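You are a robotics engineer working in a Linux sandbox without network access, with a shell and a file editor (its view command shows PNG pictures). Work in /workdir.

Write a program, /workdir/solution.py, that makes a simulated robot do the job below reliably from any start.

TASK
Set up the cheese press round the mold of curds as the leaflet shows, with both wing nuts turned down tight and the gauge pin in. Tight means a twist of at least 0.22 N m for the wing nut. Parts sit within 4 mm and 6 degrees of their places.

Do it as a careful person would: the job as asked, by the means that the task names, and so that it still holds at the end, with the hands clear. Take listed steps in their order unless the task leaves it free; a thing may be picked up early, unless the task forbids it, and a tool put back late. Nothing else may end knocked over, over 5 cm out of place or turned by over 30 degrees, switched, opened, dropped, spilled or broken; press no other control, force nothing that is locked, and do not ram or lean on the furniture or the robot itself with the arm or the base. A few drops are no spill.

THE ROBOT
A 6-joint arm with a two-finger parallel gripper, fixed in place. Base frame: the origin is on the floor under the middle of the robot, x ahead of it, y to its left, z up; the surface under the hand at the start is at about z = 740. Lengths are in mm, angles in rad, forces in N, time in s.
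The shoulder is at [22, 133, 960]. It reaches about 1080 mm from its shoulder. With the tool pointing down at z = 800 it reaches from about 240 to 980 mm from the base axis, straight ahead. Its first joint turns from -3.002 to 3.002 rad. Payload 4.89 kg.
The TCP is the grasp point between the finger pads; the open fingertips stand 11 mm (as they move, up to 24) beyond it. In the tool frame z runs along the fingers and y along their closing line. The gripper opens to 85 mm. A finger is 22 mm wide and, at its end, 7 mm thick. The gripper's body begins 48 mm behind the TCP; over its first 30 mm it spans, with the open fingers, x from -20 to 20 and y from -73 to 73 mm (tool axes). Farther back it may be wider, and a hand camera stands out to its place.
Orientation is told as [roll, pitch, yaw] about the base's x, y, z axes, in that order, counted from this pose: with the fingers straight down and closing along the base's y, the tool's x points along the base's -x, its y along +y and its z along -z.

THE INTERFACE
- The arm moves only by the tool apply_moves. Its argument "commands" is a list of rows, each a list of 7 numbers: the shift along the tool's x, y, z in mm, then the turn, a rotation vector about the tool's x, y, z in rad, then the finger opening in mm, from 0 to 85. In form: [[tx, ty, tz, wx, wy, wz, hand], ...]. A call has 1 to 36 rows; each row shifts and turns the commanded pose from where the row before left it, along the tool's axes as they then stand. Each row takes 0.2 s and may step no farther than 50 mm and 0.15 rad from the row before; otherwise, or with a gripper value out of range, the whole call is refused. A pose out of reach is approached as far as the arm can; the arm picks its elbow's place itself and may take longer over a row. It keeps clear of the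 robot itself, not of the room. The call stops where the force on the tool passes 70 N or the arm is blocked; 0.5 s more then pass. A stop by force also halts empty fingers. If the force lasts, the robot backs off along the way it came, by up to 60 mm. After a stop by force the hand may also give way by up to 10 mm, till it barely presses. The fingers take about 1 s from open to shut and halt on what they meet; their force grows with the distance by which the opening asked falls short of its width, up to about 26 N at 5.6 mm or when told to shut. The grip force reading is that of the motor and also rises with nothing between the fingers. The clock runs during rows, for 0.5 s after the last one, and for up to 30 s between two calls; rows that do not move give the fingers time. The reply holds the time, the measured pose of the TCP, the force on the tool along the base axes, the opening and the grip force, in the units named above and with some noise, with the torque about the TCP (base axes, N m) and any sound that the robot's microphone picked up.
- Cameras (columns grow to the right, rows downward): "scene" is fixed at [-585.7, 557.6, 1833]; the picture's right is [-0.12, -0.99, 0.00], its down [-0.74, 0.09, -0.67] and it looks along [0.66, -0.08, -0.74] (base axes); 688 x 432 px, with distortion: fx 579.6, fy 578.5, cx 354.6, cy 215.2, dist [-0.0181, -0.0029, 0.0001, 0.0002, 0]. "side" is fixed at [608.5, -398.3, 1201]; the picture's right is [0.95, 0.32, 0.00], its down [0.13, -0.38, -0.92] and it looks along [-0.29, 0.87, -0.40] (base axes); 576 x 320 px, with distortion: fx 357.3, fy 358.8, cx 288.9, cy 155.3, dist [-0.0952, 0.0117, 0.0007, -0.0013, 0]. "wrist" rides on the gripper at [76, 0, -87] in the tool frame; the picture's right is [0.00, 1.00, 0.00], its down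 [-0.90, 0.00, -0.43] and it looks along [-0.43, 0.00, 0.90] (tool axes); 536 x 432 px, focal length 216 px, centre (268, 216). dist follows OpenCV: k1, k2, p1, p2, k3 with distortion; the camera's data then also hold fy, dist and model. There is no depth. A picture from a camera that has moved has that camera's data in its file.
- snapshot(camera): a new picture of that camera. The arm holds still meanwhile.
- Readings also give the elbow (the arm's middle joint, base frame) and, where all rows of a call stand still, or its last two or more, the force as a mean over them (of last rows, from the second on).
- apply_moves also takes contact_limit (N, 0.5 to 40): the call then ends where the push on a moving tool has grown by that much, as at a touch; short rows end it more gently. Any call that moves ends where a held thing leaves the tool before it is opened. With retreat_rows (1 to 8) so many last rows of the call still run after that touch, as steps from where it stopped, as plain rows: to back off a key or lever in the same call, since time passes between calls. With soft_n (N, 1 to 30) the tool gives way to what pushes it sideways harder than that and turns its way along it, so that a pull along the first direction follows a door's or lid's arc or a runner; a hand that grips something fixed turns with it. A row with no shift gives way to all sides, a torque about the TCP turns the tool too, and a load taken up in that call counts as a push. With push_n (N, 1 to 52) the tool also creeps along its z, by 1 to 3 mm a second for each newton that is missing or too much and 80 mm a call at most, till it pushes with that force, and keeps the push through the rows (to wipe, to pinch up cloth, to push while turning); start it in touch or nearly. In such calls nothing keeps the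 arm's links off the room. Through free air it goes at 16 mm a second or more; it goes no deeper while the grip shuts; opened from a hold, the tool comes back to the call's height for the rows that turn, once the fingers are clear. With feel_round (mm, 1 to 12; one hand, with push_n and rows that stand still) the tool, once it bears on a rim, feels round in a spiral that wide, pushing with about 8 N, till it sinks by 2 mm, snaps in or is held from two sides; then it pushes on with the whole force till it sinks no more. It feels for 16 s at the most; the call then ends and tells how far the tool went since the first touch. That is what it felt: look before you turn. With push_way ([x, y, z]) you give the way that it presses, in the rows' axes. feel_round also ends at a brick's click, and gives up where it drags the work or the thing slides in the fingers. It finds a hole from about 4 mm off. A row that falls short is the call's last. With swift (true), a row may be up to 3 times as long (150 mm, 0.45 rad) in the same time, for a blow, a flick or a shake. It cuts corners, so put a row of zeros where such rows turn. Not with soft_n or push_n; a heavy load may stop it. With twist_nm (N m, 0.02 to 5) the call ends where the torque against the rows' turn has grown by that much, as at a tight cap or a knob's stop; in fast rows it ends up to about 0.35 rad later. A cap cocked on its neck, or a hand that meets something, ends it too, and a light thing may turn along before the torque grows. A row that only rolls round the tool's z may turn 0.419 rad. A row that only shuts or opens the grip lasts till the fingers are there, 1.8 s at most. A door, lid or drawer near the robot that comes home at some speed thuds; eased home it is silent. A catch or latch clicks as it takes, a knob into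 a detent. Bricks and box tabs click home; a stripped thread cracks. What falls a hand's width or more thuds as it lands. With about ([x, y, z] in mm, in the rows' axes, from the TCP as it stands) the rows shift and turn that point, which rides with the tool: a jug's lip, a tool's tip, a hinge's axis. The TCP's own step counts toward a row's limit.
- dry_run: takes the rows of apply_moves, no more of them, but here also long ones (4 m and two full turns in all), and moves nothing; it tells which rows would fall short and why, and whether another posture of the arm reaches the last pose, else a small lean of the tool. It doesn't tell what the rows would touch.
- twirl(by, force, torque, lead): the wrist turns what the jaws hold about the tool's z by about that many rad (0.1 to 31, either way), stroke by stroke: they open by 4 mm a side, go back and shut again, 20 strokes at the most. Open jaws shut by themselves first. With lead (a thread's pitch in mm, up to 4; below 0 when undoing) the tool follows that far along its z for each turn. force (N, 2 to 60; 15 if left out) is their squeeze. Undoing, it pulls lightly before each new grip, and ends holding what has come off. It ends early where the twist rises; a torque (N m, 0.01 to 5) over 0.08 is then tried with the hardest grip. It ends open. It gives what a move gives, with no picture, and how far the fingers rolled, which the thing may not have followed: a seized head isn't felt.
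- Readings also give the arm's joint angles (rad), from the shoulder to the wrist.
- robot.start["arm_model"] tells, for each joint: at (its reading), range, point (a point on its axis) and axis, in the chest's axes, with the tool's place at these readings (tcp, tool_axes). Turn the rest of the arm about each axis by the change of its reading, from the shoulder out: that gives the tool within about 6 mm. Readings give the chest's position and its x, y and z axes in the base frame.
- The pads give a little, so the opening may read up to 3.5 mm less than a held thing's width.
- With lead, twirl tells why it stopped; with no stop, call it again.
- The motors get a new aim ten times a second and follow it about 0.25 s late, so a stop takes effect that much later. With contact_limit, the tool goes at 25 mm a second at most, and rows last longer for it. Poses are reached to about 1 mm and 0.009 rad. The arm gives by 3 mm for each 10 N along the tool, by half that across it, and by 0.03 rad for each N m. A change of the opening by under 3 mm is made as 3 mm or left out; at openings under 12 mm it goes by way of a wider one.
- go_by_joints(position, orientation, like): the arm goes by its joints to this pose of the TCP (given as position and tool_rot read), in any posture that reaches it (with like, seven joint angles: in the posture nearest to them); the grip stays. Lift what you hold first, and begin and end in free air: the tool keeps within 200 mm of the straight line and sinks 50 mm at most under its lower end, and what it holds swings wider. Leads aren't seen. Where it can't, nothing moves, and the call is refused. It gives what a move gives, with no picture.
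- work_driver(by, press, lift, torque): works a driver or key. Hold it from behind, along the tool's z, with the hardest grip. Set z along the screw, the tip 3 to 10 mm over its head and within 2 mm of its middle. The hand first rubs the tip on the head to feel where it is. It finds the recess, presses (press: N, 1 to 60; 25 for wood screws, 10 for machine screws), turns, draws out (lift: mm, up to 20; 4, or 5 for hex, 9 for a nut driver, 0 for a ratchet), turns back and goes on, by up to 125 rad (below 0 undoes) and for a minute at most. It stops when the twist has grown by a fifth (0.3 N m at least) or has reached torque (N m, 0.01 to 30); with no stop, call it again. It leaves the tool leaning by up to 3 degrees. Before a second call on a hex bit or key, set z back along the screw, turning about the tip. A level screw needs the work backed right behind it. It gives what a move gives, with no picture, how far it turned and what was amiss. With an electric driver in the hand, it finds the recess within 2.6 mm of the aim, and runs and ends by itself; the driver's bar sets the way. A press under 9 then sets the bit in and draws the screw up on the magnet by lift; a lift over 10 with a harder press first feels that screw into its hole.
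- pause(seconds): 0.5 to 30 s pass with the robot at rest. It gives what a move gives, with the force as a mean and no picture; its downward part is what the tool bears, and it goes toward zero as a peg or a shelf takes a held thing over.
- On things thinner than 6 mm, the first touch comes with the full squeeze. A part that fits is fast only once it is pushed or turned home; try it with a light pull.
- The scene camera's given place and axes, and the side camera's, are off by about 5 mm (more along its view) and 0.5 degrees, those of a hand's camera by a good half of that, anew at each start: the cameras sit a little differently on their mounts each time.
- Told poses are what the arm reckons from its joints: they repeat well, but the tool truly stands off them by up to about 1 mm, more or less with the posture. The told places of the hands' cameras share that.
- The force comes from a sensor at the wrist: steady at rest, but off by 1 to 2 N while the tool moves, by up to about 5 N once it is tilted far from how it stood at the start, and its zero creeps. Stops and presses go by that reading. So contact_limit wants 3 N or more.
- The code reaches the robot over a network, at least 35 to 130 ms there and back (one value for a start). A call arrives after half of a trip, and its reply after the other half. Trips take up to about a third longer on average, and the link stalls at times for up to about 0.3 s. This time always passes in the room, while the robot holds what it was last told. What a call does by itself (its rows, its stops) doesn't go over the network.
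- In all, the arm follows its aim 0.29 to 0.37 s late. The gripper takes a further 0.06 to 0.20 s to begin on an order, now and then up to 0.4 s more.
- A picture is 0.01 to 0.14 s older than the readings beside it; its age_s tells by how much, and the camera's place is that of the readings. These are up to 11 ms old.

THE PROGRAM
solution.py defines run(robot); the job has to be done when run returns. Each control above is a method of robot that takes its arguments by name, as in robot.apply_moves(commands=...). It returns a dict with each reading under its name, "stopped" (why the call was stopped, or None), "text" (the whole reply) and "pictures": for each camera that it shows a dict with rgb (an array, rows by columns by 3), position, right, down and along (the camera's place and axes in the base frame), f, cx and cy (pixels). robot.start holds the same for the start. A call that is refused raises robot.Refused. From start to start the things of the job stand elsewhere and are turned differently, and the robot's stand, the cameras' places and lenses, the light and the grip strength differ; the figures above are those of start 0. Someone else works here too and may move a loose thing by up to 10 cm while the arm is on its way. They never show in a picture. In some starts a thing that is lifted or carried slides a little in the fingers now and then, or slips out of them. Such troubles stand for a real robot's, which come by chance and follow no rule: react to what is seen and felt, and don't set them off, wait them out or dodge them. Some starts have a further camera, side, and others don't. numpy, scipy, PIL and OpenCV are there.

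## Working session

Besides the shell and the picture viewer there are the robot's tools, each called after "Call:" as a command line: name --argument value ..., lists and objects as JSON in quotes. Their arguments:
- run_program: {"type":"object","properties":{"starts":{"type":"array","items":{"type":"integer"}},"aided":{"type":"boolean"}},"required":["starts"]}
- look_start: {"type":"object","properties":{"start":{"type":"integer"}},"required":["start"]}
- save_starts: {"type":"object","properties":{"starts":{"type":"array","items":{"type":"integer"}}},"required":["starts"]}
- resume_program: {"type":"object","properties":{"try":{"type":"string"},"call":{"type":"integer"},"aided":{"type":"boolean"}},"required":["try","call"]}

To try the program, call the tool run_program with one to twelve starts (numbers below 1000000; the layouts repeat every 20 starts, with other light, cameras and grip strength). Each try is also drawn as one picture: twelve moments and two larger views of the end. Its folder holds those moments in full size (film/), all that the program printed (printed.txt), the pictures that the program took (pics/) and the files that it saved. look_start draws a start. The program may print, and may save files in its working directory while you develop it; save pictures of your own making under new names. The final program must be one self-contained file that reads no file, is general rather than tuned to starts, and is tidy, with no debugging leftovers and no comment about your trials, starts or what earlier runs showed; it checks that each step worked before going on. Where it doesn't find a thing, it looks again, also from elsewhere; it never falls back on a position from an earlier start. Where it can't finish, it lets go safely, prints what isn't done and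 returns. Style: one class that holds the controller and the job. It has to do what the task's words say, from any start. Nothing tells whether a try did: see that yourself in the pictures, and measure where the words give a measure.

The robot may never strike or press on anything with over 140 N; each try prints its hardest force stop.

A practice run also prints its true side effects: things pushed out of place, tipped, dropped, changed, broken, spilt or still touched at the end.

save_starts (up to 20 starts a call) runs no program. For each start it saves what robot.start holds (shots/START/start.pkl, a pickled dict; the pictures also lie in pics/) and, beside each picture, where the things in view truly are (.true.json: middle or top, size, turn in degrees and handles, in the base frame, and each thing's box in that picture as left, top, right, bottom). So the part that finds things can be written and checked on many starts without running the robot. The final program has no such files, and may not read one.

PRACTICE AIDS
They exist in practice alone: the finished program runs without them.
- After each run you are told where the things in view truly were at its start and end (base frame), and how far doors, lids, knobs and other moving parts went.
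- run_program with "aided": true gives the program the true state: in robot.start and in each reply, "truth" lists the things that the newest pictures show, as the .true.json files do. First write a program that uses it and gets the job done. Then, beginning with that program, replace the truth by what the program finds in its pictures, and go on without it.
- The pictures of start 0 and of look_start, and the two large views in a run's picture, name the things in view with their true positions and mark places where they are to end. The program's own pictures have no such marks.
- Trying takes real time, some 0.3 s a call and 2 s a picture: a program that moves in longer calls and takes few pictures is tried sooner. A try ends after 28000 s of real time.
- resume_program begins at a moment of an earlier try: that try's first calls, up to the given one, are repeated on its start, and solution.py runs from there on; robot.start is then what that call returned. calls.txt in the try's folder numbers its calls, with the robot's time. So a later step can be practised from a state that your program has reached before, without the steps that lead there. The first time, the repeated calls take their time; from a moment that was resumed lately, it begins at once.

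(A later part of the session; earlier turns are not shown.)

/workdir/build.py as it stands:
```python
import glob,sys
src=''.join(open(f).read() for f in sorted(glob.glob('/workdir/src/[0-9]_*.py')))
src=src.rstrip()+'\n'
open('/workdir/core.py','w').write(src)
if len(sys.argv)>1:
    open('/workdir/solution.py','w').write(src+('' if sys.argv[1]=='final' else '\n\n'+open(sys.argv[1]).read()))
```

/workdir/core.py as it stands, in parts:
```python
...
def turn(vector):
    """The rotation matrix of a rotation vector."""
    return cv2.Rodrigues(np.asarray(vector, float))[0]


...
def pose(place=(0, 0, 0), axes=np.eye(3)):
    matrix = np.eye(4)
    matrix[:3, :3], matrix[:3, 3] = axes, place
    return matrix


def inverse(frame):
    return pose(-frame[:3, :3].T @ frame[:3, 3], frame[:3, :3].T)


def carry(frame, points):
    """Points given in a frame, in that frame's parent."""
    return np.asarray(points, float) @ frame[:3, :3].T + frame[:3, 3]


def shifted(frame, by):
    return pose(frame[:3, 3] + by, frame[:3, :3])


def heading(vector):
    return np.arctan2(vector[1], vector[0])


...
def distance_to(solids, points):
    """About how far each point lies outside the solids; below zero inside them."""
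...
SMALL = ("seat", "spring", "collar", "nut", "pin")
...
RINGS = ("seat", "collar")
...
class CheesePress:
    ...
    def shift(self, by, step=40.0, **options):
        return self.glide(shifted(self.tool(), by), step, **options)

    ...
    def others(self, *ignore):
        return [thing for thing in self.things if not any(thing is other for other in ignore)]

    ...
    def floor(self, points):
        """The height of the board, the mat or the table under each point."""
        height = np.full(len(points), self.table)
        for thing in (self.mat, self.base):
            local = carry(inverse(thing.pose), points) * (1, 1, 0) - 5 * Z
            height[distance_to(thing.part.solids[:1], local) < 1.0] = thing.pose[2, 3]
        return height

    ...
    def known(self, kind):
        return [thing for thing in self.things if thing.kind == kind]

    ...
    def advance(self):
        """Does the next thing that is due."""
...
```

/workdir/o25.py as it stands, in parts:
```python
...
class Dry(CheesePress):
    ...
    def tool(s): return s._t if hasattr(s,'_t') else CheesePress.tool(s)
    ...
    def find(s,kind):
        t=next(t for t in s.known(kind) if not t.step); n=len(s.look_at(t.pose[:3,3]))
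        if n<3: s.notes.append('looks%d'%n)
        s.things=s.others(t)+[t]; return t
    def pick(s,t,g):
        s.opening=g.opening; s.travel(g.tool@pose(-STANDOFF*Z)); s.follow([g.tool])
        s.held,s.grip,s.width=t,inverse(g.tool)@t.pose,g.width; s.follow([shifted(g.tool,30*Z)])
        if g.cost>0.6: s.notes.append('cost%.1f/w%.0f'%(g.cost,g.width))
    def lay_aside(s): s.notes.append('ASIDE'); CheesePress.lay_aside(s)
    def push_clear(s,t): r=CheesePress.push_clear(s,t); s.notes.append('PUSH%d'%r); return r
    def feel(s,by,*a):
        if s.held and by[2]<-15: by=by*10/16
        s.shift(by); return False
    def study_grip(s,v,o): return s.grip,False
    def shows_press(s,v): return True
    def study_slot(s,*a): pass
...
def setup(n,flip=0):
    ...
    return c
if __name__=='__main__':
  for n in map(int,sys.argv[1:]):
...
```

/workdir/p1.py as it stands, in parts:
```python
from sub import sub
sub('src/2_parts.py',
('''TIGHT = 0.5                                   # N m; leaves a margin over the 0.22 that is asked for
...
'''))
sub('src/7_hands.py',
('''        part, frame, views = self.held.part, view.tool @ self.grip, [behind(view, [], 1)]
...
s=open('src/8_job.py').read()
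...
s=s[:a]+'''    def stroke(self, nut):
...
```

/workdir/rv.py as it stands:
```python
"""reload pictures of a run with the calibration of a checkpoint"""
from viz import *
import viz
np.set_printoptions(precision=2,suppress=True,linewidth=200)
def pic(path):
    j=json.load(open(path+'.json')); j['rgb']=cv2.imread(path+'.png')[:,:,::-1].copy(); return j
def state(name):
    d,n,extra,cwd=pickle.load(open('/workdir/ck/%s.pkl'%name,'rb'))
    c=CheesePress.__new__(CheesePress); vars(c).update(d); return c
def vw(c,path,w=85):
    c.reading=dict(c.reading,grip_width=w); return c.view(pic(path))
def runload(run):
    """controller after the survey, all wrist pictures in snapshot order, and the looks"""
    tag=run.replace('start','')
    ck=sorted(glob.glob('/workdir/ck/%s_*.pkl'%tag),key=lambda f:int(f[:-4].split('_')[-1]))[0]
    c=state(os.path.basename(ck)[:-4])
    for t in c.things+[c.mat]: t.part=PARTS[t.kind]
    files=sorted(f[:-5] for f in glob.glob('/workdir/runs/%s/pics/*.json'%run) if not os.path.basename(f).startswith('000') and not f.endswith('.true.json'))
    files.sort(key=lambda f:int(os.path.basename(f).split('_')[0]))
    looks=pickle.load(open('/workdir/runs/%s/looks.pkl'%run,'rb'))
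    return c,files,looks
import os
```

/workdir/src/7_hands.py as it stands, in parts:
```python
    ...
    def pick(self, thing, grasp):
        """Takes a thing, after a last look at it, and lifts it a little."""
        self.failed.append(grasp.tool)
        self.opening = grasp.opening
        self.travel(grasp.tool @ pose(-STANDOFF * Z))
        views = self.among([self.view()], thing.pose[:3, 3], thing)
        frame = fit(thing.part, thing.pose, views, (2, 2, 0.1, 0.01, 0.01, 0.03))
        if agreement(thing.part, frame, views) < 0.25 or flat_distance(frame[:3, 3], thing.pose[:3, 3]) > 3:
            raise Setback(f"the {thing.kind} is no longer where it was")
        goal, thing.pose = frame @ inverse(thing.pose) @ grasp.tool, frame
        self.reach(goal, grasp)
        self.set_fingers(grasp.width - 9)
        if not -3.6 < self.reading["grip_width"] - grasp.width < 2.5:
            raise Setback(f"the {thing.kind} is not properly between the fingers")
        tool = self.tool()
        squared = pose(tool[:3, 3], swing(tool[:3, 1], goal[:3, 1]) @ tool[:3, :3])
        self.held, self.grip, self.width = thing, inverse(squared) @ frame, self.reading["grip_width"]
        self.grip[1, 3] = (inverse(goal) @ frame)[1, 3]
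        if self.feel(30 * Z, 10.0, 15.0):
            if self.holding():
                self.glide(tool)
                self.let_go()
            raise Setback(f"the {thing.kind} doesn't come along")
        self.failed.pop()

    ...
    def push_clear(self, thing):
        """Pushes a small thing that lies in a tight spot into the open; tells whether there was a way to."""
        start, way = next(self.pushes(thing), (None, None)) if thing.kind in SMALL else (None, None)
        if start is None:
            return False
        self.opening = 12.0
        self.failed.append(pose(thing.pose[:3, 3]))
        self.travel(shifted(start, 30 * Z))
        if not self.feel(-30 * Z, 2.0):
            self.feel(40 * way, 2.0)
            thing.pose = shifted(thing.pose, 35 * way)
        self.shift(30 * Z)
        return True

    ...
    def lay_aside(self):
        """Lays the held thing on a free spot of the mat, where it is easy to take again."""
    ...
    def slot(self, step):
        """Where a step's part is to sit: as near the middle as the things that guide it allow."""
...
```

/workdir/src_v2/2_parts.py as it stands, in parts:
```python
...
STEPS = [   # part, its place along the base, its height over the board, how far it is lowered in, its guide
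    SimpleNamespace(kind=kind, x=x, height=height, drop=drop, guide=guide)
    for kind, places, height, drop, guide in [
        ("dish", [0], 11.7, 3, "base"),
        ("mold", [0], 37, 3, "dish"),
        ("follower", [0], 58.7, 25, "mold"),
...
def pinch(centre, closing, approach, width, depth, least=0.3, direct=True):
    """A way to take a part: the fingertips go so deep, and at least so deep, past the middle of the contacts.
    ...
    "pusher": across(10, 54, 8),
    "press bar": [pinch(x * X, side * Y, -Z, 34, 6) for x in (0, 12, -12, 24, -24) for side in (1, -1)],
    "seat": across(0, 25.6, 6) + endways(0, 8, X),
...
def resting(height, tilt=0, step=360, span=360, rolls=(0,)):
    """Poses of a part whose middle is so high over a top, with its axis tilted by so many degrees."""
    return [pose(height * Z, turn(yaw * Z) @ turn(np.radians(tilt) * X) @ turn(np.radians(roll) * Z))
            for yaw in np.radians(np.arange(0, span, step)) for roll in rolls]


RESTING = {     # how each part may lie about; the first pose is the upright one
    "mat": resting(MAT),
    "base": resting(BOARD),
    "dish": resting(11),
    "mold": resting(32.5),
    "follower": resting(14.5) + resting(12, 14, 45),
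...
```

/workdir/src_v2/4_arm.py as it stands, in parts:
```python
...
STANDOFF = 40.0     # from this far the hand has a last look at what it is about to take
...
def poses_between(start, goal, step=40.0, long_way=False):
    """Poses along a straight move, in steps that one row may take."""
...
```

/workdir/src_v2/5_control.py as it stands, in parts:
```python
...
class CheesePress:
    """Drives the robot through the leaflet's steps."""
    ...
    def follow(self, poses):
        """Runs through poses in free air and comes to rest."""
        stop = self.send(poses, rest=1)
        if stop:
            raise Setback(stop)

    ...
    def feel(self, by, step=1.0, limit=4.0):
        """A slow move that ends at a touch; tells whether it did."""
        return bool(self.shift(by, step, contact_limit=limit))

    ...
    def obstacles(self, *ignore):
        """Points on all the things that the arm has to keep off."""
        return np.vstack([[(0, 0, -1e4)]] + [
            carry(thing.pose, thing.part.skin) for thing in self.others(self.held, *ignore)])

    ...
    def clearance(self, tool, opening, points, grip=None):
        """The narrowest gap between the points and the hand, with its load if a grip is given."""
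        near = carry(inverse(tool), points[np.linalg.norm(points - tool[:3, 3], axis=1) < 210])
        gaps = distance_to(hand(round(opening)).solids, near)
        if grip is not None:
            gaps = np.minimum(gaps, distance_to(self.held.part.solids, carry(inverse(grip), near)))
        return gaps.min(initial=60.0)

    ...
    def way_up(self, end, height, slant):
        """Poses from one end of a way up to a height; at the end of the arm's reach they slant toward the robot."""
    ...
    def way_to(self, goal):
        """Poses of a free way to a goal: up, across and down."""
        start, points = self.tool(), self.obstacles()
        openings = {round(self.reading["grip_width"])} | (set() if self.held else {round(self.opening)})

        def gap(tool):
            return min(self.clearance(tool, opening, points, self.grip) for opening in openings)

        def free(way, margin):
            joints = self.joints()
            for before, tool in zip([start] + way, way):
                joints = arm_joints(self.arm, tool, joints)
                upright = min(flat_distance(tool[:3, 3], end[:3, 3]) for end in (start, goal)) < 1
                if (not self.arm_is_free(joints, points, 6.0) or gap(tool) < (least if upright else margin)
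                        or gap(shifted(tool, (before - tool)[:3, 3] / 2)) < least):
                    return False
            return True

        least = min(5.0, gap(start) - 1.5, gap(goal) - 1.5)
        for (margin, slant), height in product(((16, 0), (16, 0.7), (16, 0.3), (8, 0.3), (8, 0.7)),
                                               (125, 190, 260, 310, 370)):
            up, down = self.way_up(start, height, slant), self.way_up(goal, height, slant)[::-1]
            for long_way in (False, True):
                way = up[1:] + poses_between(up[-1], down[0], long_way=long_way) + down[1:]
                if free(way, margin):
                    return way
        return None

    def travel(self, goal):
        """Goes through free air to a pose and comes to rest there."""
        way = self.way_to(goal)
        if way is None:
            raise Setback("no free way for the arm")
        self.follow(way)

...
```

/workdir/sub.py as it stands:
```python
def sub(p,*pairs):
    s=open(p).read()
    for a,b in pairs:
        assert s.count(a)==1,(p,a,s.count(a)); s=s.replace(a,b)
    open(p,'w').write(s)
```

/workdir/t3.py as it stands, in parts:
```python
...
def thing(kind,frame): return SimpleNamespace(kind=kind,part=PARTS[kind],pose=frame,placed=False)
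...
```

Call:
run_program --starts '[2214,614,54,1104]' --aided true

```text
start 2214: the program crashed; ended at 242 s after 95 calls; force stops 0; side effects: none; picture: runs/044_start2214/film.png
truly, at the start (base frame, mm): cheese press base middle [502.0, 530.0, 853.0], turned -45.0 degrees; whey dish middle [371.0, 725.0, 763.0], turned -45.0 degrees; curd mold middle [230.0, 767.0, 784.0], turned -45.0 degrees; follower disc middle [207.0, 527.0, 763.0], turned 91.0 degrees; pusher block middle [145.0, 633.0, 771.0], turned -91.0 degrees; press bar middle [395.0, 388.0, 760.0], turned 163.0 degrees; top bar middle [750.0, 380.0, 758.0], turned -48.0 degrees; spring seat middle [659.0, 378.0, 756.0], turned -127.0 degrees; press spring middle [674.0, 309.0, 768.0], turned -55.0 degrees; brass collar middle [806.0, 213.0, 744.0], turned 130.0 degrees; spring seat middle [553.0, 132.0, 744.0], turned -19.0 degrees; press spring middle [661.0, 128.0, 768.0], turned -67.0 degrees; brass collar middle [544.0, 287.0, 756.0], turned 132.0 degrees; gauge pin middle [672.0, 170.0, 792.0], turned -45.0 degrees; wing nut middle [597.0, 204.0, 760.0], turned -26.0 degrees; wing nut middle [849.0, 261.0, 749.0], turned 18.0 degrees
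truly, at the end (base frame, mm): cheese press base middle [502.0, 530.0, 853.0], turned -45.0 degrees; whey dish middle [371.0, 725.0, 763.0], turned -45.0 degrees; curd mold middle [230.0, 767.0, 784.0], turned -45.0 degrees; follower disc middle [207.0, 527.0, 763.0], turned 91.0 degrees; pusher block middle [145.0, 633.0, 771.0], turned -91.0 degrees; press bar middle [395.0, 388.0, 760.0], turned 163.0 degrees; top bar middle [750.0, 380.0, 758.0], turned -48.0 degrees; spring seat middle [659.0, 378.0, 756.0], turned -127.0 degrees; press spring middle [674.0, 309.0, 768.0], turned -55.0 degrees; brass collar middle [806.0, 213.0, 744.0], turned 130.0 degrees; spring seat middle [553.0, 132.0, 744.0], turned -19.0 degrees; press spring middle [661.0, 128.0, 768.0], turned -67.0 degrees; brass collar middle [544.0, 287.0, 756.0], turned 132.0 degrees; gauge pin middle [672.0, 170.0, 792.0], turned -45.0 degrees; wing nut middle [598.0, 204.0, 761.0], turned -26.0 degrees; wing nut middle [729.0, 236.0, 761.0], turned 108.0 degrees
nut [435.5  90.3  -3.6] [ 0.29 -0.96 -0.  ]
  now [435.6  90.2  -3.6] [ 0.3  -0.95 -0.  ] err[ 1.2  0.  -0.3] T90
  direct 0
  picked 42.0 [13.   0.  17.1]
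  now [368.  -12.5   8.3] [0.95 0.31 0.  ] err[ 0.7  0.2 -0.3] T90
Traceback (most recent call last):
  File "/workdir/devlib.py", line 50, in g
    try: return f(*a,**k)
                ~^^^^^^^^
  File "solution.py", line 1747, in work
    if n in (54,614,1104):
       ^^^^^^^^^^^^^^^^^^
  File "/workdir/devlib.py", line 43, in on_return
    def on_return(code,off,ret): report(codes[code],sys._getframe(1),ret)
                                 ~~~~~~^^^^^^^^^^^^^^^^^^^^^^^^^^^^^^^^^^
  File "/workdir/devlib.py", line 42, in report
    log('#%d'%L['self'].robot.n,name+how,*out)
              ~^^^^^^^^
KeyError: 'self'

During handling of the above exception, another exception occurred:

Traceback (most recent call last):
  File "solution.py", line 1752, in run
    devlib.drive(globals(),robot,limit=2500,most=14)
    ~~~~~~~~~~~~^^^^^^^^^^^^^^^^^^^^^^^^^^^^^^^^^^^^
  File "/workdir/devlib.py", line 107, in drive
    try: c.work()
         ~~~~~~^^
  File "/workdir/devlib.py", line 53, in g
    report(name,tb.tb_frame,None,' FAILED[%s]'%e); raise
    ~~~~~~^^^^^^^^^^^^^^^^^^^^^^^^^^^^^^^^^^^^^^^
  File "/workdir/devlib.py", line 42, in report
    log('#%d'%L['self'].robot.n,name+how,*out)
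              ~^^^^^^^^
KeyError: 'self'

start 614: the program crashed; ended at 384 s after 166 calls; force stops 0; side effects: none; picture: runs/044_start614/film.png
truly, at the start (base frame, mm): cheese press base middle [502.0, 530.0, 853.0], turned -45.0 degrees; whey dish middle [371.0, 725.0, 763.0], turned -45.0 degrees; curd mold middle [230.0, 767.0, 784.0], turned -45.0 degrees; follower disc middle [207.0, 527.0, 763.0], turned 91.0 degrees; pusher block middle [145.0, 633.0, 771.0], turned -91.0 degrees; press bar middle [395.0, 388.0, 760.0], turned 163.0 degrees; top bar middle [750.0, 380.0, 758.0], turned -48.0 degrees; spring seat middle [659.0, 378.0, 756.0], turned -127.0 degrees; press spring middle [674.0, 309.0, 768.0], turned -55.0 degrees; brass collar middle [806.0, 213.0, 744.0], turned 130.0 degrees; spring seat middle [553.0, 132.0, 744.0], turned -19.0 degrees; press spring middle [661.0, 128.0, 768.0], turned -67.0 degrees; brass collar middle [544.0, 287.0, 756.0], turned 132.0 degrees; gauge pin middle [672.0, 170.0, 792.0], turned -45.0 degrees; wing nut middle [597.0, 204.0, 760.0], turned -26.0 degrees; wing nut middle [849.0, 261.0, 749.0], turned 18.0 degrees
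truly, at the end (base frame, mm): cheese press base middle [502.0, 530.0, 853.0], turned -45.0 degrees; whey dish middle [371.0, 725.0, 763.0], turned -45.0 degrees; curd mold middle [230.0, 767.0, 784.0], turned -45.0 degrees; follower disc middle [207.0, 527.0, 763.0], turned 91.0 degrees; pusher block middle [145.0, 633.0, 771.0], turned -91.0 degrees; press bar middle [395.0, 388.0, 760.0], turned 163.0 degrees; top bar middle [750.0, 380.0, 758.0], turned -48.0 degrees; spring seat middle [628.0, 369.0, 756.0], turned -120.0 degrees; press spring middle [674.0, 309.0, 768.0], turned -55.0 degrees; brass collar middle [806.0, 213.0, 744.0], turned 130.0 degrees; spring seat middle [553.0, 132.0, 744.0], turned -19.0 degrees; press spring middle [636.0, 155.0, 768.0], turned -61.0 degrees; brass collar middle [571.0, 303.0, 756.0], turned 136.0 degrees; gauge pin middle [672.0, 170.0, 792.0], turned -45.0 degrees; wing nut middle [598.0, 204.0, 761.0], turned -26.0 degrees; wing nut middle [732.0, 264.0, 760.0], turned 152.0 degrees
5
  pushed True
  now [210.2 -77.    4. ] [0. 0. 1.] err[-1.2  0.3 -0.1] T0
seat [220.3  38.2   4. ] [0. 0. 1.]
  now [220.1  38.3   4. ] [0. 0. 1.] err[-0.8 -0.  -0.1] T0
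  push [-0.97 -0.26  0.  ] z [ 0.  0. -1.] x.way -0.0 tip 753.4
  pushed True
  now [204.8  10.6   4. ] [ 0. -0.  1.] err[-0.1  0.1 -0.1] T0
spring [ 397.9 -136.6   16. ] [-0. -0.  1.]
  now [ 397.9 -136.8   16. ] [ 0. -0.  1.] err[-0.6  0.4 -0.1] T0
  push [-0.71  0.71  0.  ] z [ 0.  0. -1.] x.way -0.0 tip 753.4
  pushed True
  now [ 361.  -135.8   16. ] [0. 0. 1.] err[-1.   0.2 -0.1] T0
nut [368.6 -12.8   8. ] [0.95 0.3  0.  ]
  now [368.6 -13.    8.2] [0.95 0.31 0.  ] err[-0.9  0.8 -0.8] T90
  push [0.26 0.97 0.  ] z [ 0.  0. -1.] x.way -1.0 tip 753.4
  pushed True
  now [352.2   9.7   8. ] [ 0.47  0.88 -0.  ] err[-0.4  0.4 -0.1] T90
Traceback (most recent call last):
  File "/workdir/devlib.py", line 50, in g
    try: return f(*a,**k)
                ~^^^^^^^^
  File "solution.py", line 1749, in work
    for t,ok in ((c.known('collar')[-1],lambda s,w:lean(s,w) and flat(s,w)),(c.known('seat')[-1],flat),(c.known('spring')[0],flat),(c.known('nut')[-1],lambda s,w:True)):
                ^^^^^^^^^^^^^^^^^^^^^^^^^^^^^^^^^^^^^^^^^^^^^^^^^^^^^^^^^^^^^^^^^^^^^^^^^^^^^^^^^^^^^^^^^^^^^^^^^^^^^^^^^^^^^^^^^^^^^^^^^^^^^^^^^^^^^^^^^^^^^^^^^^^^^^^^
  File "/workdir/devlib.py", line 43, in on_return
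    def on_return(code,off,ret): report(codes[code],sys._getframe(1),ret)
                                 ~~~~~~^^^^^^^^^^^^^^^^^^^^^^^^^^^^^^^^^^
  File "/workdir/devlib.py", line 42, in report
    log('#%d'%L['self'].robot.n,name+how,*out)
              ~^^^^^^^^
KeyError: 'self'

During handling of the above exception, another exception occurred:

Traceback (most recent call last):
  File "solution.py", line 1752, in run
    devlib.drive(globals(),robot,limit=2500,most=14)
    ~~~~~~~~~~~~^^^^^^^^^^^^^^^^^^^^^^^^^^^^^^^^^^^^
  File "/workdir/devlib.py", line 107, in drive
    try: c.work()
         ~~~~~~^^
  File "/workdir/devlib.py", line 53, in g
    report(name,tb.tb_frame,None,' FAILED[%s]'%e); raise
    ~~~~~~^^^^^^^^^^^^^^^^^^^^^^^^^^^^^^^^^^^^^^^
  File "/workdir/devlib.py", line 42, in report
    log('#%d'%L['self'].robot.n,name+how,*out)
              ~^^^^^^^^
KeyError: 'self'

start 54: the program crashed; ended at 367 s after 151 calls; force stops 0; side effects: none; picture: runs/044_start54/film.png
truly, at the start (base frame, mm): cheese press base middle [502.0, 530.0, 853.0], turned -45.0 degrees; whey dish middle [371.0, 725.0, 763.0], turned -45.0 degrees; curd mold middle [230.0, 767.0, 784.0], turned -45.0 degrees; follower disc middle [207.0, 527.0, 763.0], turned 91.0 degrees; pusher block middle [145.0, 633.0, 771.0], turned -91.0 degrees; press bar middle [395.0, 388.0, 760.0], turned 163.0 degrees; top bar middle [750.0, 380.0, 758.0], turned -48.0 degrees; spring seat middle [659.0, 378.0, 756.0], turned -127.0 degrees; press spring middle [674.0, 309.0, 768.0], turned -55.0 degrees; brass collar middle [806.0, 213.0, 744.0], turned 130.0 degrees; spring seat middle [553.0, 132.0, 744.0], turned -19.0 degrees; press spring middle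 [661.0, 128.0, 768.0], turned -67.0 degrees; brass collar middle [544.0, 287.0, 756.0], turned 132.0 degrees; gauge pin middle [672.0, 170.0, 792.0], turned -45.0 degrees; wing nut middle [597.0, 204.0, 760.0], turned -26.0 degrees; wing nut middle [849.0, 261.0, 749.0], turned 18.0 degrees
truly, at the end (base frame, mm): cheese press base middle [502.0, 530.0, 853.0], turned -45.0 degrees; whey dish middle [371.0, 725.0, 763.0], turned -45.0 degrees; curd mold middle [230.0, 767.0, 784.0], turned -45.0 degrees; follower disc middle [207.0, 527.0, 763.0], turned 91.0 degrees; pusher block middle [145.0, 633.0, 771.0], turned -91.0 degrees; press bar middle [395.0, 388.0, 760.0], turned 163.0 degrees; top bar middle [750.0, 380.0, 758.0], turned -48.0 degrees; spring seat middle [629.0, 369.0, 756.0], turned -120.0 degrees; press spring middle [674.0, 309.0, 768.0], turned -55.0 degrees; brass collar middle [806.0, 213.0, 744.0], turned 130.0 degrees; spring seat middle [553.0, 132.0, 744.0], turned -19.0 degrees; press spring middle [635.0, 156.0, 768.0], turned -61.0 degrees; brass collar middle [571.0, 305.0, 756.0], turned 139.0 degrees; gauge pin middle [672.0, 170.0, 792.0], turned -45.0 degrees; wing nut middle [618.0, 228.0, 760.0], turned -45.0 degrees; wing nut middle [858.0, 258.0, 748.0], turned 14.0 degrees
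1
  pushed True
  now [208.7 -76.1   4. ] [ 0. -0.  1.] err[-0.1  0.1  0.4] T0
seat [219.5  37.9   4. ] [0. 0. 1.]
  now [219.7  38.    4. ] [0. 0. 1.] err[ 0.4 -0.1  0.4] T0
  push [-0.97 -0.26  0.  ] z [ 0.  0. -1.] x.way -0.0 tip 753.9
  pushed True
  now [204.7  10.9   4. ] [0. 0. 1.] err[0.6 0.4 0.4] T0
spring [ 397.2 -137.2   16. ] [-0.  0.  1.]
  now [ 397.5 -137.2   16. ] [-0.  0.  1.] err[0.3 0.4 0.4] T0
  push [-0.71  0.71  0.  ] z [ 0.  0. -1.] x.way -0.0 tip 753.9
  pushed True
  now [ 359.5 -136.    16. ] [0. 0. 1.] err[0.2 0.1 0.4] T0
nut [ 299.4 -127.9    8.1] [-0.44 -0.9  -0.  ]
  now [ 299.2 -127.8    8.1] [-0.45 -0.9   0.  ] err[ 0.4  0.4 -0.5] T90
  push [0.5  0.87 0.  ] z [ 0.  0. -1.] x.way -1.0 tip 753.9
  pushed True
  now [296.5 -96.4   8.1] [-0.72 -0.7   0.  ] err[0.7 0.6 0.5] T90
Traceback (most recent call last):
  File "/workdir/devlib.py", line 50, in g
    try: return f(*a,**k)
                ~^^^^^^^^
  File "solution.py", line 1749, in work
    for t,ok in ((c.known('collar')[-1],lambda s,w:lean(s,w) and flat(s,w)),(c.known('seat')[-1],flat),(c.known('spring')[0],flat),(c.known('nut')[-1],lambda s,w:True)):
                ^^^^^^^^^^^^^^^^^^^^^^^^^^^^^^^^^^^^^^^^^^^^^^^^^^^^^^^^^^^^^^^^^^^^^^^^^^^^^^^^^^^^^^^^^^^^^^^^^^^^^^^^^^^^^^^^^^^^^^^^^^^^^^^^^^^^^^^^^^^^^^^^^^^^^^^^
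  File "/workdir/devlib.py", line 43, in on_return
    def on_return(code,off,ret): report(codes[code],sys._getframe(1),ret)
                                 ~~~~~~^^^^^^^^^^^^^^^^^^^^^^^^^^^^^^^^^^
  File "/workdir/devlib.py", line 42, in report
    log('#%d'%L['self'].robot.n,name+how,*out)
              ~^^^^^^^^
KeyError: 'self'

During handling of the above exception, another exception occurred:

Traceback (most recent call last):
  File "solution.py", line 1752, in run
    devlib.drive(globals(),robot,limit=2500,most=14)
    ~~~~~~~~~~~~^^^^^^^^^^^^^^^^^^^^^^^^^^^^^^^^^^^^
  File "/workdir/devlib.py", line 107, in drive
    try: c.work()
         ~~~~~~^^
  File "/workdir/devlib.py", line 53, in g
    report(name,tb.tb_frame,None,' FAILED[%s]'%e); raise
    ~~~~~~^^^^^^^^^^^^^^^^^^^^^^^^^^^^^^^^^^^^^^^
  File "/workdir/devlib.py", line 42, in report
    log('#%d'%L['self'].robot.n,name+how,*out)
              ~^^^^^^^^
KeyError: 'self'

start 1104: the program crashed; ended at 350 s after 147 calls; force stops 0; side effects: none; picture: runs/044_start1104/film.png
truly, at the start (base frame, mm): cheese press base middle [396.0, 566.0, 853.0], turned -45.0 degrees; whey dish middle [265.0, 760.0, 763.0], turned -45.0 degrees; curd mold middle [124.0, 803.0, 784.0], turned -45.0 degrees; follower disc middle [147.0, 612.0, 766.0], turned 30.0 degrees; pusher block middle [-32.0, 744.0, 769.0], turned -171.0 degrees; press bar middle [290.0, 460.0, 760.0], turned -45.0 degrees; top bar middle [661.0, 421.0, 758.0], turned -45.0 degrees; spring seat middle [571.0, 320.0, 756.0], turned 178.0 degrees; press spring middle [491.0, 155.0, 756.0], turned -31.0 degrees; brass collar middle [618.0, 204.0, 756.0], turned -154.0 degrees; spring seat middle [428.0,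 230.0, 744.0], turned 41.0 degrees; press spring middle [633.0, 257.0, 768.0], turned 166.0 degrees; brass collar middle [545.0, 264.0, 756.0], turned -121.0 degrees; gauge pin middle [566.0, 205.0, 792.0], turned -45.0 degrees; wing nut middle [619.0, 348.0, 760.0], turned 175.0 degrees; wing nut middle [580.0, 161.0, 760.0], turned -58.0 degrees
truly, at the end (base frame, mm): cheese press base middle [396.0, 566.0, 853.0], turned -45.0 degrees; whey dish middle [265.0, 760.0, 763.0], turned -45.0 degrees; curd mold middle [124.0, 803.0, 784.0], turned -45.0 degrees; follower disc middle [147.0, 612.0, 766.0], turned 30.0 degrees; pusher block middle [-32.0, 744.0, 769.0], turned -171.0 degrees; press bar middle [290.0, 460.0, 760.0], turned -45.0 degrees; top bar middle [661.0, 421.0, 758.0], turned -45.0 degrees; spring seat middle [571.0, 320.0, 756.0], turned 178.0 degrees; press spring middle [491.0, 155.0, 756.0], turned -31.0 degrees; brass collar middle [618.0, 204.0, 756.0], turned -154.0 degrees; spring seat middle [408.0, 253.0, 744.0], turned 30.0 degrees; press spring middle [597.0, 268.0, 768.0], turned 179.0 degrees; brass collar middle [515.0, 269.0, 756.0], turned -112.0 degrees; gauge pin middle [566.0, 205.0, 792.0], turned -45.0 degrees; wing nut middle [645.0, 336.0, 760.0], turned -131.0 degrees; wing nut middle [580.0, 161.0, 760.0], turned -58.0 degrees
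True
  now [295.1 -90.3   4. ] [0. 0. 1.] err[-1.2 -0.   0.5] T0
seat [ 261.6 -178.7   -8. ] [0. 0. 1.]
  now [ 261.5 -178.4   -8. ] [0. 0. 1.] err[-0.3  0.5  0.5] T0
  push [-0.71  0.71  0.  ] z [ 0.  0. -1.] x.way -0.0 tip 742.0
  pushed True
  now [ 231.3 -176.9   -8. ] [0. 0. 1.] err[-0.6 -0.1  0.5] T0
spring [387.4 -15.2  16. ] [-0.  0.  1.]
  now [387.4 -15.   16. ] [-0.  0.  1.] err[-0.7 -0.   0.5] T0
  push [-0.97  0.26  0.  ] z [ 0.  0. -1.] x.way 0.0 tip 754.0
  pushed True
  now [354.2 -32.5  16. ] [ 0. -0.  1.] err[-0.6  0.1  0.5] T0
nut [312.9  39.4   8.6] [ 0.09  1.   -0.  ]
  now [312.6  39.9   8.3] [ 0.09  1.   -0.  ] err[-0.8  0.6  0.8] T90
  push [ 0.71 -0.71  0.  ] z [ 0.  0. -1.] x.way -0.0 tip 754.0
  pushed True
  now [ 418.1 -119.9    7.9] [-0.84 -0.54 -0.  ] err[-0.3  0.   0.4] T90
Traceback (most recent call last):
  File "/workdir/devlib.py", line 50, in g
    try: return f(*a,**k)
                ~^^^^^^^^
  File "solution.py", line 1749, in work
    for t,ok in ((c.known('collar')[-1],lambda s,w:lean(s,w) and flat(s,w)),(c.known('seat')[-1],flat),(c.known('spring')[0],flat),(c.known('nut')[-1],lambda s,w:True)):
                ^^^^^^^^^^^^^^^^^^^^^^^^^^^^^^^^^^^^^^^^^^^^^^^^^^^^^^^^^^^^^^^^^^^^^^^^^^^^^^^^^^^^^^^^^^^^^^^^^^^^^^^^^^^^^^^^^^^^^^^^^^^^^^^^^^^^^^^^^^^^^^^^^^^^^^^^
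  File "/workdir/devlib.py", line 43, in on_return
    def on_return(code,off,ret): report(codes[code],sys._getframe(1),ret)
                                 ~~~~~~^^^^^^^^^^^^^^^^^^^^^^^^^^^^^^^^^^
  File "/workdir/devlib.py", line 42, in report
    log('#%d'%L['self'].robot.n,name+how,*out)
              ~^^^^^^^^
KeyError: 'self'

During handling of the above exception, another exception occurred:

Traceback (most recent call last):
  File "solution.py", line 1752, in run
    devlib.drive(globals(),robot,limit=2500,most=14)
    ~~~~~~~~~~~~^^^^^^^^^^^^^^^^^^^^^^^^^^^^^^^^^^^^
  File "/workdir/devlib.py", line 107, in drive
    try: c.work()
         ~~~~~~^^
  File "/workdir/devlib.py", line 53, in g
    report(name,tb.tb_frame,None,' FAILED[%s]'%e); raise
    ~~~~~~^^^^^^^^^^^^^^^^^^^^^^^^^^^^^^^^^^^^^^^
  File "/workdir/devlib.py", line 42, in report
    log('#%d'%L['self'].robot.n,name+how,*out)
              ~^^^^^^^^
KeyError: 'self'
```

```bash
cd /workdir; head -8 runs/044_start54/printed.txt; grep -n -B7 -A2 -m1 "push_clear" runs/044_start54/log.txt | cut -c1-250; python3 build.py; (python3 o28.py 11 170 > /tmp/a.txt & python3 o28.py 12 170 > /tmp/b.txt; wait); cat /tmp/a.txt /tmp/b.txt | cut -c1-220
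```

```text
nut [436.4  90.3  -3.7] [ 0.3  -0.95 -0.  ]
  now [436.6  90.2  -3.7] [ 0.3  -0.96  0.  ] err[ 0.6  0.6 -0.2] T90
  push [ 0.97 -0.26  0.  ] z [ 0.  0. -1.] x.way -0.0 tip 753.9
  pushed True
  now [ 299.4 -127.9    8.1] [-0.44 -0.9  -0.  ] err[ 0.4  0.3 -0.5] T90
  grasps 110
collar [ 202.5 -107.     4. ] [0. 0. 1.]
  now [ 202.5 -107.1    4. ] [ 0. -0.  1.] err[0.6 0.5 0.4] T0
80-  #70 R383 apply n=9  t=193 p=[800.1 305.1 853.3] r=[ 0.1  0.2 44.7] F=[-0.4  0.   0.2] M=[ 0.01 -0.06  0.  ] w=85.2 g=0 j6=-0.56  
81-  #71 R384 snap wrist
82-#71 find nut 0.59 71.80 [849.63 261.57 748.75] axis 0.00 err[ 0.6  0.6 -0.2] T90 True
83-  #72 R388 apply n=10  t=197 p=[812.3 271.1 808.9] r=[ 0.   0.  75.2] F=[-0.3  0.  -0.2] M=[ 0.01 -0.03  0.  ] w=12.0 g=0 j6=-1.13  
84-  #73 R393 apply n=15 {'contact_limit': 4.0} t=200 p=[812.2 271.2 779.1] r=[ 0.   0.  75.2] F=[-0.2 -0.2  0.3] M=[ 0.03 -0.02  0.01] w=12.0 g=0 j6=-1.13  
85-  #74 R399 apply n=21 {'contact_limit': 4.0} t=204 p=[838.1 263.8 779.2] r=[ 0.   0.  75.2] F=[-0.2  0.3  0.3] M=[-0.05  0.    0.  ] w=12.0 g=0 j6=-1.15 stopped in row 17: the force on the tool changed by as much as was asked; the commanded pose n
86-  #75 R400 apply n=1  t=206 p=[838.7 264.3 808.7] r=[ 0.  -0.1 75.2] F=[-0.3  0.1 -0.1] M=[-0.01 -0.04 -0.01] w=12.4 g=0 j6=-1.15  
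87:#75 push_clear nut True [ 0.97 -0.26  0.  ]
88-  #76 R403 apply n=8  t=208 p=[888.8 322.7 853.5] r=[ 0.1  0.2 85. ] F=[-0.2  0.   0.3] M=[-0.01 -0.02  0.01] w=85.2 g=0 j6=-1.26  
89-  #77 R404 snap wrist
12 top bar dropped t0 [160.  -1. -20.] r830 no free way for the arm []
1 nut dropped t126 [ 96. -35.   8.] r646 no grip on the nut would do ['PUSH1', 'PUSH0']
15 nut dropped t180 [ 85. -21.  10.] r665 no free spot for the nut ['cost2.5/w17', 'ASIDE']
52 cases
17 press bar moved t0 [  79. -218.  -30.] r488 no grip on the press bar would do ['PUSH0']
9 seat dropped t0 [85. 61.  3.] r799 no free way for the arm ['cost2.2/w26']
100 cases
```

```bash
cd /workdir; python3 - <<'E'
from sub import sub
sub('src/7_hands.py',("""            thing.pose = shifted(thing.pose, 35 * way)
""","""            thing.pose = shifted(thing.pose, max(0, (self.tool() - start)[:3, 3] @ way - 8) * way)
"""))
sub('src/2_parts.py',("pinch(x * X, side * Y, -Z, 34, 6) for","pinch(x * X, side * Y, -Z, 34, 6, -5) for"))
E
python3 build.py; cat > o47.py <<'E'
"""dry run of one step with its small part dropped on or beside the board"""
from o25 import *
import pickle
def case(seed):
    rng=np.random.default_rng(seed)
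    n=rng.integers(20); c=setup(n); i=rng.choice([5,6,7,8,10,11,12,13,12,13,14]); c.notes=[]
    for step in STEPS[:i]:
        t=next(t for t in c.known(step.kind) if not t.step); t.pose=c.slot(step).pose; t.step=step; t.tight=True
    step=STEPS[i]; t=next(t for t in c.known(step.kind) if not t.step)
    for _ in range(200):
        p=carry(c.base.pose,np.r_[step.x+rng.normal(0,30),rng.normal(-10,40),0]) if t.kind!='pin' else carry(c.base.pose,np.r_[rng.normal(0,80),rng.normal(-50,60),0])
        R=RESTING[t.kind][0]
        if t.kind=='pin': R=resting(9,86)[0]
        if t.kind=='spring' and rng.random()<.8: R=resting(8.5,90)[0]
        if t.kind=='nut': R=[R,resting(8.5,90)[0],resting(8.5,90)[0],resting(8,126)[0],resting(8.5,90,rolls=(18,))[0]][rng.integers(5)]
        f=pose(p*(1,1,0),turn(rng.uniform(0,7)*Z))@R
        sk=carry(f,t.part.skin); fl=c.floor(sk)
        if np.ptp(fl)>1: continue
        f=shifted(f,(fl.max()-sk[:,2].min())*Z); sk=carry(f,t.part.skin)
        if all(distance_to(o.part.solids,carry(inverse(o.pose),sk)).min()>-0.2 for o in c.others(t)) and carry(inverse(c.mat.pose),sk)[:,1].max()<165 and np.hypot(*carry(inverse(c.base.pose),f[:3,3])[:2])>72: break
    t.pose=f; c.find=lambda kind,c=c,t=t:(setattr(c,'things',[t]+c.others(t)),Dry.find(c,kind))[1]
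    c.turn_down=lambda nut:None
    def push(t,c=c):
        r=Dry.push_clear(c,t); z=c.floor(carry(t.pose,t.part.skin)).max(); t.pose=shifted(t.pose,(z-carry(t.pose,t.part.skin)[:,2].min())*Z); return r
    c.push_clear=push
    return n,c,t,f
if __name__=='__main__':
  t0=time.time(); seed=int(sys.argv[1]); N=0; seeds=list(map(int,sys.argv[3:]))
  while time.time()-t0<float(sys.argv[2]):
    if sys.argv[3:]:
        if not seeds: break
        seed=seeds.pop(0)
    else: seed+=1
    N+=1; n,c,t,f=case(seed); errs=[]; t1=time.time()
    for k in range(3):
        try:
            if errs:
                if c.held: c.shift(10*Z); c.lay_aside()
                else: c.shift(-30*c.tool()[:3,2])
            c.advance(); break
        except Setback as e: errs.append(str(e))
    if errs: print('FAIL' if not t.step else 'late',seed,n,t.kind,'t%.0f'%np.degrees(np.arccos(f[2,2].clip(-1,1))),carry(inverse(c.base.pose),f[:3,3]).round(),'r%.0f'%np.hypot(*f[:2,3]),errs,c.notes[:8],'%.0fs'%(time.time()-t1),flush=True)
  print(N,'cases')
E
(python3 o47.py 1000 280 > /tmp/a.txt 2>&1 & python3 o47.py 2000 280 > /tmp/b.txt 2>&1; wait); cat /tmp/a.txt /tmp/b.txt | cut -c1-280
```

```text
FAIL 1001 18 nut t126 [ 91. -54.   8.] r631 ['no grip on the nut would do', 'no grip on the nut would do', 'no grip on the nut would do'] ['PUSH1', 'PUSH0', 'PUSH0', 'PUSH0'] 10s
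FAIL 1003 5 spring t90 [108. -38.   8.] r744 ['no free way for the arm', 'no free way for the arm', 'no free way for the arm'] [] 21s
late 1005 8 seat t0 [ 90. -33.   3.] r801 ['no free way for the arm', 'no free spot for the seat'] ['cost3.2/w26', 'ASIDE', 'ASIDE'] 85s
FAIL 1010 13 seat t0 [-79. -19.   3.] r787 ['no grip on the seat would do', 'no grip on the seat would do', 'no grip on the seat would do'] ['PUSH0', 'PUSH0', 'PUSH0'] 17s
late 1012 14 spring t0 [-99.  54.  15.] r793 ['no free way for the arm'] ['cost0.8/w17', 'ASIDE'] 14s
late 1015 11 spring t90 [-114.   58.    8.] r919 ['no free way for the arm'] ['cost3.4/w17', 'ASIDE', 'cost1.6/w17', 'short0/z-0.3/w882'] 12s
FAIL 1016 12 spring t90 [ 69. -39.   8.] r793 ['no free way for the arm', 'no free way for the arm', 'no free way for the arm'] [] 20s
FAIL 1018 17 nut t90 [155.   2. -18.] r705 ['no grip on the nut would do', 'no grip on the nut would do', 'no grip on the nut would do'] ['cost1.5/w15', 'ASIDE', 'ASIDE', 'ASIDE', 'ASIDE', 'ASIDE', 'ASIDE', 'ASIDE'] 9s
FAIL 1022 17 seat t0 [67. 46.  3.] r752 ['no grip on the seat would do', 'no grip on the seat would do', 'no grip on the seat would do'] ['PUSH0', 'PUSH0', 'PUSH0'] 23s
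FAIL 1023 5 spring t90 [-82.   6.   8.] r826 ['no grip on the spring would do', 'no grip on the spring would do', 'no grip on the spring would do'] ['PUSH0', 'PUSH0', 'PUSH0'] 17s
23 cases
FAIL 2002 16 nut t90 [-99.  32.   8.] r765 ['no grip on the nut would do', 'no grip on the nut would do', 'no grip on the nut would do'] ['PUSH1', 'PUSH1', 'PUSH1', 'PUSH1', 'PUSH1', 'cost1.4/w15', 'ASIDE', 'ASIDE'] 25s
late 2004 14 nut t0 [-87. -35.  10.] r702 ['no free way for the arm'] ['cost2.0/w42', 'ASIDE'] 3s
FAIL 2005 6 nut t90 [-93. -36.   8.] r664 ['no free spot for the nut', 'no grip on the nut would do', 'no grip on the nut would do'] ['cost2.2/w15', 'ASIDE', 'ASIDE', 'ASIDE', 'ASIDE', 'ASIDE', 'ASIDE', 'ASIDE'] 90s
FAIL 2006 3 nut t90 [-82.  60.   8.] r815 ['no free way for the arm', 'no free way for the arm', 'no free way for the arm'] [] 16s
late 2007 7 nut t0 [ 72. -53.  10.] r630 ['no free spot for the nut'] ['cost2.1/w17', 'ASIDE', 'ASIDE'] 77s
FAIL 2008 13 nut t0 [-99.  35.  10.] r844 ['no free way for the arm', 'no free way for the arm', 'no free way for the arm'] [] 20s
late 2009 18 spring t90 [109. -25.   8.] r658 ['no free way for the arm'] ['cost2.9/w17', 'ASIDE', 'cost1.2/w17', 'short0/z-0.3/w885'] 6s
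late 2012 17 spring t90 [104. -39.   8.] r665 ['no free way for the arm'] ['cost2.6/w17', 'ASIDE'] 6s
FAIL 2015 15 collar t0 [-81.   6.   3.] r731 ['no grip on the collar would do', 'no grip on the collar would do', 'no grip on the collar would do'] ['PUSH0', 'PUSH0', 'PUSH0'] 24s
15 cases
```

```bash
cd /workdir; python3 - <<'E'
from sub import sub
sub('src/5_control.py',
('''        """Poses of a free way to a goal: up, across and down."""
''','''        """Poses of a free way to a goal: up, across and down; from under a bar, first back along the tool."""
'''),
('''        def free(way, margin):
''','''        def free(way, ends, margin):
'''),
("for end in (start, goal)) < 1","for end in ends) < 1"),
('''        for (margin, slant), height in product(((16, 0), (16, 0.7), (16, 0.3), (8, 0.3), (8, 0.7)),
                                               (125, 190, 260, 310, 370)):
            up, down = self.way_up(start, height, slant), self.way_up(goal, height, slant)[::-1]
            for long_way in (False, True):
                way = up[1:] + poses_between(up[-1], down[0], long_way=long_way) + down[1:]
                if free(way, margin):
                    return way
        return None
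''','''        out, into = backed_out(start), backed_out(goal)
        for (margin, slant), height in product(((16, 0), (16, 0.7), (16, 0.3), (8, 0.3), (8, 0.7)),
                                               (125, 190, 260, 310, 370)):
            up, down = (leg[:-1] + self.way_up(leg[-1], height, slant) for leg in (out, into))
            for long_way in (False, True):
                way = up[1:] + poses_between(up[-1], down[-1], long_way=long_way) + down[-2::-1]
                if free(way, out + into, margin):
                    return way
        return None
'''),
('''        def free(way, ends, margin):
''','''        def backed_out(end):
            leg = [end]
            while len(leg) < 5 and min(gap(shifted(leg[-1], rise * Z)) for rise in range(20, 201, 20)) < least:
                leg.append(leg[-1] @ pose(-25 * Z))
            return leg if len(leg) < 5 else [end]

        def free(way, ends, margin):
'''))
sub('src/7_hands.py',
('''        if self.feel(30 * Z, 10.0, 15.0):
''','''        roofed = self.clearance(shifted(tool, 30 * Z), self.width, self.obstacles()) < 1.0
        if self.feel(30 * (-tool[:3, 2] if roofed else Z), 10.0, 15.0):
'''))
sub('o25.py',("""        s.opening=g.opening; s.travel(g.tool@pose(-STANDOFF*Z)); s.follow([g.tool])
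""","""        s.failed.append(g.tool); s.opening=g.opening; s.travel(g.tool@pose(-STANDOFF*Z)); s.follow([g.tool]); s.failed.pop()
"""),("s.follow([shifted(g.tool,30*Z)])","s.follow([shifted(g.tool,30*(-g.tool[:3,2] if s.clearance(shifted(g.tool,30*Z),g.width,s.obstacles())<1 else Z))])"),
("""    def lay_aside(s): s.notes.append('ASIDE'); CheesePress.lay_aside(s)
""","""    def lay_aside(s):
        s.notes.append('ASIDE'); t=s.held; CheesePress.lay_aside(s)
        if t.kind in SMALL:
            a=t.pose[:3,2]; up=abs(a[2])>.7 and (a[2]>0 or t.kind!='nut') or t.kind in RINGS
            f=pose(t.pose[:3,3]*(1,1,0),turn(heading(t.pose[:3,0])*Z))@RESTING[t.kind][0] if up else pose(t.pose[:3,3]*(1,1,0),turn((heading(a)+np.pi/2)*Z))@resting(8.5,90)[0]
            t.pose=shifted(f,s.mat.pose[2,3]*Z)
"""))
E
sed -n '/def poses_between/,/^$/p' src/4_arm.py; grep -n "STANDOFF" src/4_arm.py; sed -n '/def way_up/,/def travel/p' src/5_control.py
```

```text
def poses_between(start, goal, step=40.0, long_way=False):
    """Poses along a straight move, in steps that one row may take."""
    lean = rotvec(swing(start[:3, 2], goal[:3, 2]))
    twist = rotvec((turn(lean) @ start[:3, :3]).T @ goal[:3, :3])[2]
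    twist -= 2 * np.pi * np.sign(twist) * long_way
    shift = goal[:3, 3] - start[:3, 3]
    count = int(np.ceil(max(np.linalg.norm(shift) / step, np.hypot(np.linalg.norm(lean), twist) / 0.14, 1)))
    return [pose(start[:3, 3] + t * shift, turn(t * lean) @ start[:3, :3] @ turn(t * twist * Z))
            for t in np.arange(1, count + 1) / count]

4:STANDOFF = 40.0     # from this far the hand has a last look at what it is about to take
    def way_up(self, end, height, slant):
        """Poses from one end of a way up to a height; at the end of the arm's reach they slant toward the robot."""
        rise = self.table + height - end[2, 3]
        if rise <= 0:
            return [end]
        knee, top = [end], shifted(end, rise * Z)
        if slant and self.posture(top) is None:
            if rise > 30 and self.posture(shifted(end, 45 * Z)) is not None:
                knee.append(shifted(end, 30 * Z))
            top = shifted(top, -slant * rise * bearing(heading(end[:3, 3])))
        return knee + poses_between(knee[-1], top) + [top]

    def way_to(self, goal):
        """Poses of a free way to a goal: up, across and down; from under a bar, first back along the tool."""
        start, points = self.tool(), self.obstacles()
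        openings = {round(self.reading["grip_width"])} | (set() if self.held else {round(self.opening)})

        def gap(tool):
            return min(self.clearance(tool, opening, points, self.grip) for opening in openings)

        def backed_out(end):
            leg = [end]
            while len(leg) < 5 and min(gap(shifted(leg[-1], rise * Z)) for rise in range(20, 201, 20)) < least:
                leg.append(leg[-1] @ pose(-25 * Z))
            return leg if len(leg) < 5 else [end]

        def free(way, ends, margin):
            joints = self.joints()
            for before, tool in zip([start] + way, way):
                joints = arm_joints(self.arm, tool, joints)
                upright = min(flat_distance(tool[:3, 3], end[:3, 3]) for end in ends) < 1
                if (not self.arm_is_free(joints, points, 6.0) or gap(tool) < (least if upright else margin)
                        or gap(shifted(tool, (before - tool)[:3, 3] / 2)) < least):
                    return False
            return True

        least = min(5.0, gap(start) - 1.5, gap(goal) - 1.5)
        out, into = backed_out(start), backed_out(goal)
        for (margin, slant), height in product(((16, 0), (16, 0.7), (16, 0.3), (8, 0.3), (8, 0.7)),
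                                               (125, 190, 260, 310, 370)):
            up, down = (leg[:-1] + self.way_up(leg[-1], height, slant) for leg in (out, into))
            for long_way in (False, True):
                way = up[1:] + poses_between(up[-1], down[-1], long_way=long_way) + down[-2::-1]
                if free(way, out + into, margin):
                    return way
        return None

    def travel(self, goal):
```

```bash
cd /workdir; python3 - <<'E'
from sub import sub
sub('src/5_control.py',
('''            leg = [end]
            while len(leg) < 5 and min(gap(shifted(leg[-1], rise * Z)) for rise in range(20, 201, 20)) < least:
                leg.append(leg[-1] @ pose(-25 * Z))
            return leg if len(leg) < 5 else [end]
''','''            for depth in range(0, 101, 25) if end[2, 2] > -0.99 else ():
                leg = [end @ pose(-back * Z) for back in range(0, depth + 1, 25)]
                if all(gap(shifted(leg[-1], rise * Z)) >= least for rise in range(20, 201, 20)):
                    return leg
            return [end]
'''))
E
python3 build.py; (timeout 500 python3 o47.py 0 400 1001 1003 1005 1012 1015 1016 1018 1022 > /tmp/a.txt 2>&1 & timeout 500 python3 o47.py 0 400 2002 2004 2005 2006 2007 2008 2009 2012 > /tmp/b.txt 2>&1; wait); cat /tmp/a.txt /tmp/b.txt | cut -c1-280
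```

```text
FAIL 1001 18 nut t126 [ 91. -54.   8.] r631 ['no grip on the nut would do', 'no grip on the nut would do', 'no grip on the nut would do'] ['PUSH1', 'PUSH0', 'PUSH0', 'PUSH0'] 8s
FAIL 1022 17 seat t0 [67. 46.  3.] r752 ['no grip on the seat would do', 'no grip on the seat would do', 'no grip on the seat would do'] ['PUSH0', 'PUSH0', 'PUSH0'] 24s
8 cases
FAIL 2002 16 nut t90 [-99.  32.   8.] r765 ['no grip on the nut would do', 'no grip on the nut would do', 'no grip on the nut would do'] ['PUSH1', 'PUSH1', 'PUSH1', 'PUSH1', 'PUSH1', 'cost1.4/w15', 'ASIDE', 'ASIDE'] 23s
late 2006 3 nut t90 [-82.  60.   8.] r815 ['no free way for the arm'] ['cost2.5/w15', 'ASIDE', 'cost1.2/w42', 'short0/z0.0/w864'] 9s
FAIL 2008 13 nut t0 [-99.  35.  10.] r844 ['no free way for the arm', 'no free way for the arm', 'no free way for the arm'] [] 18s
8 cases
```

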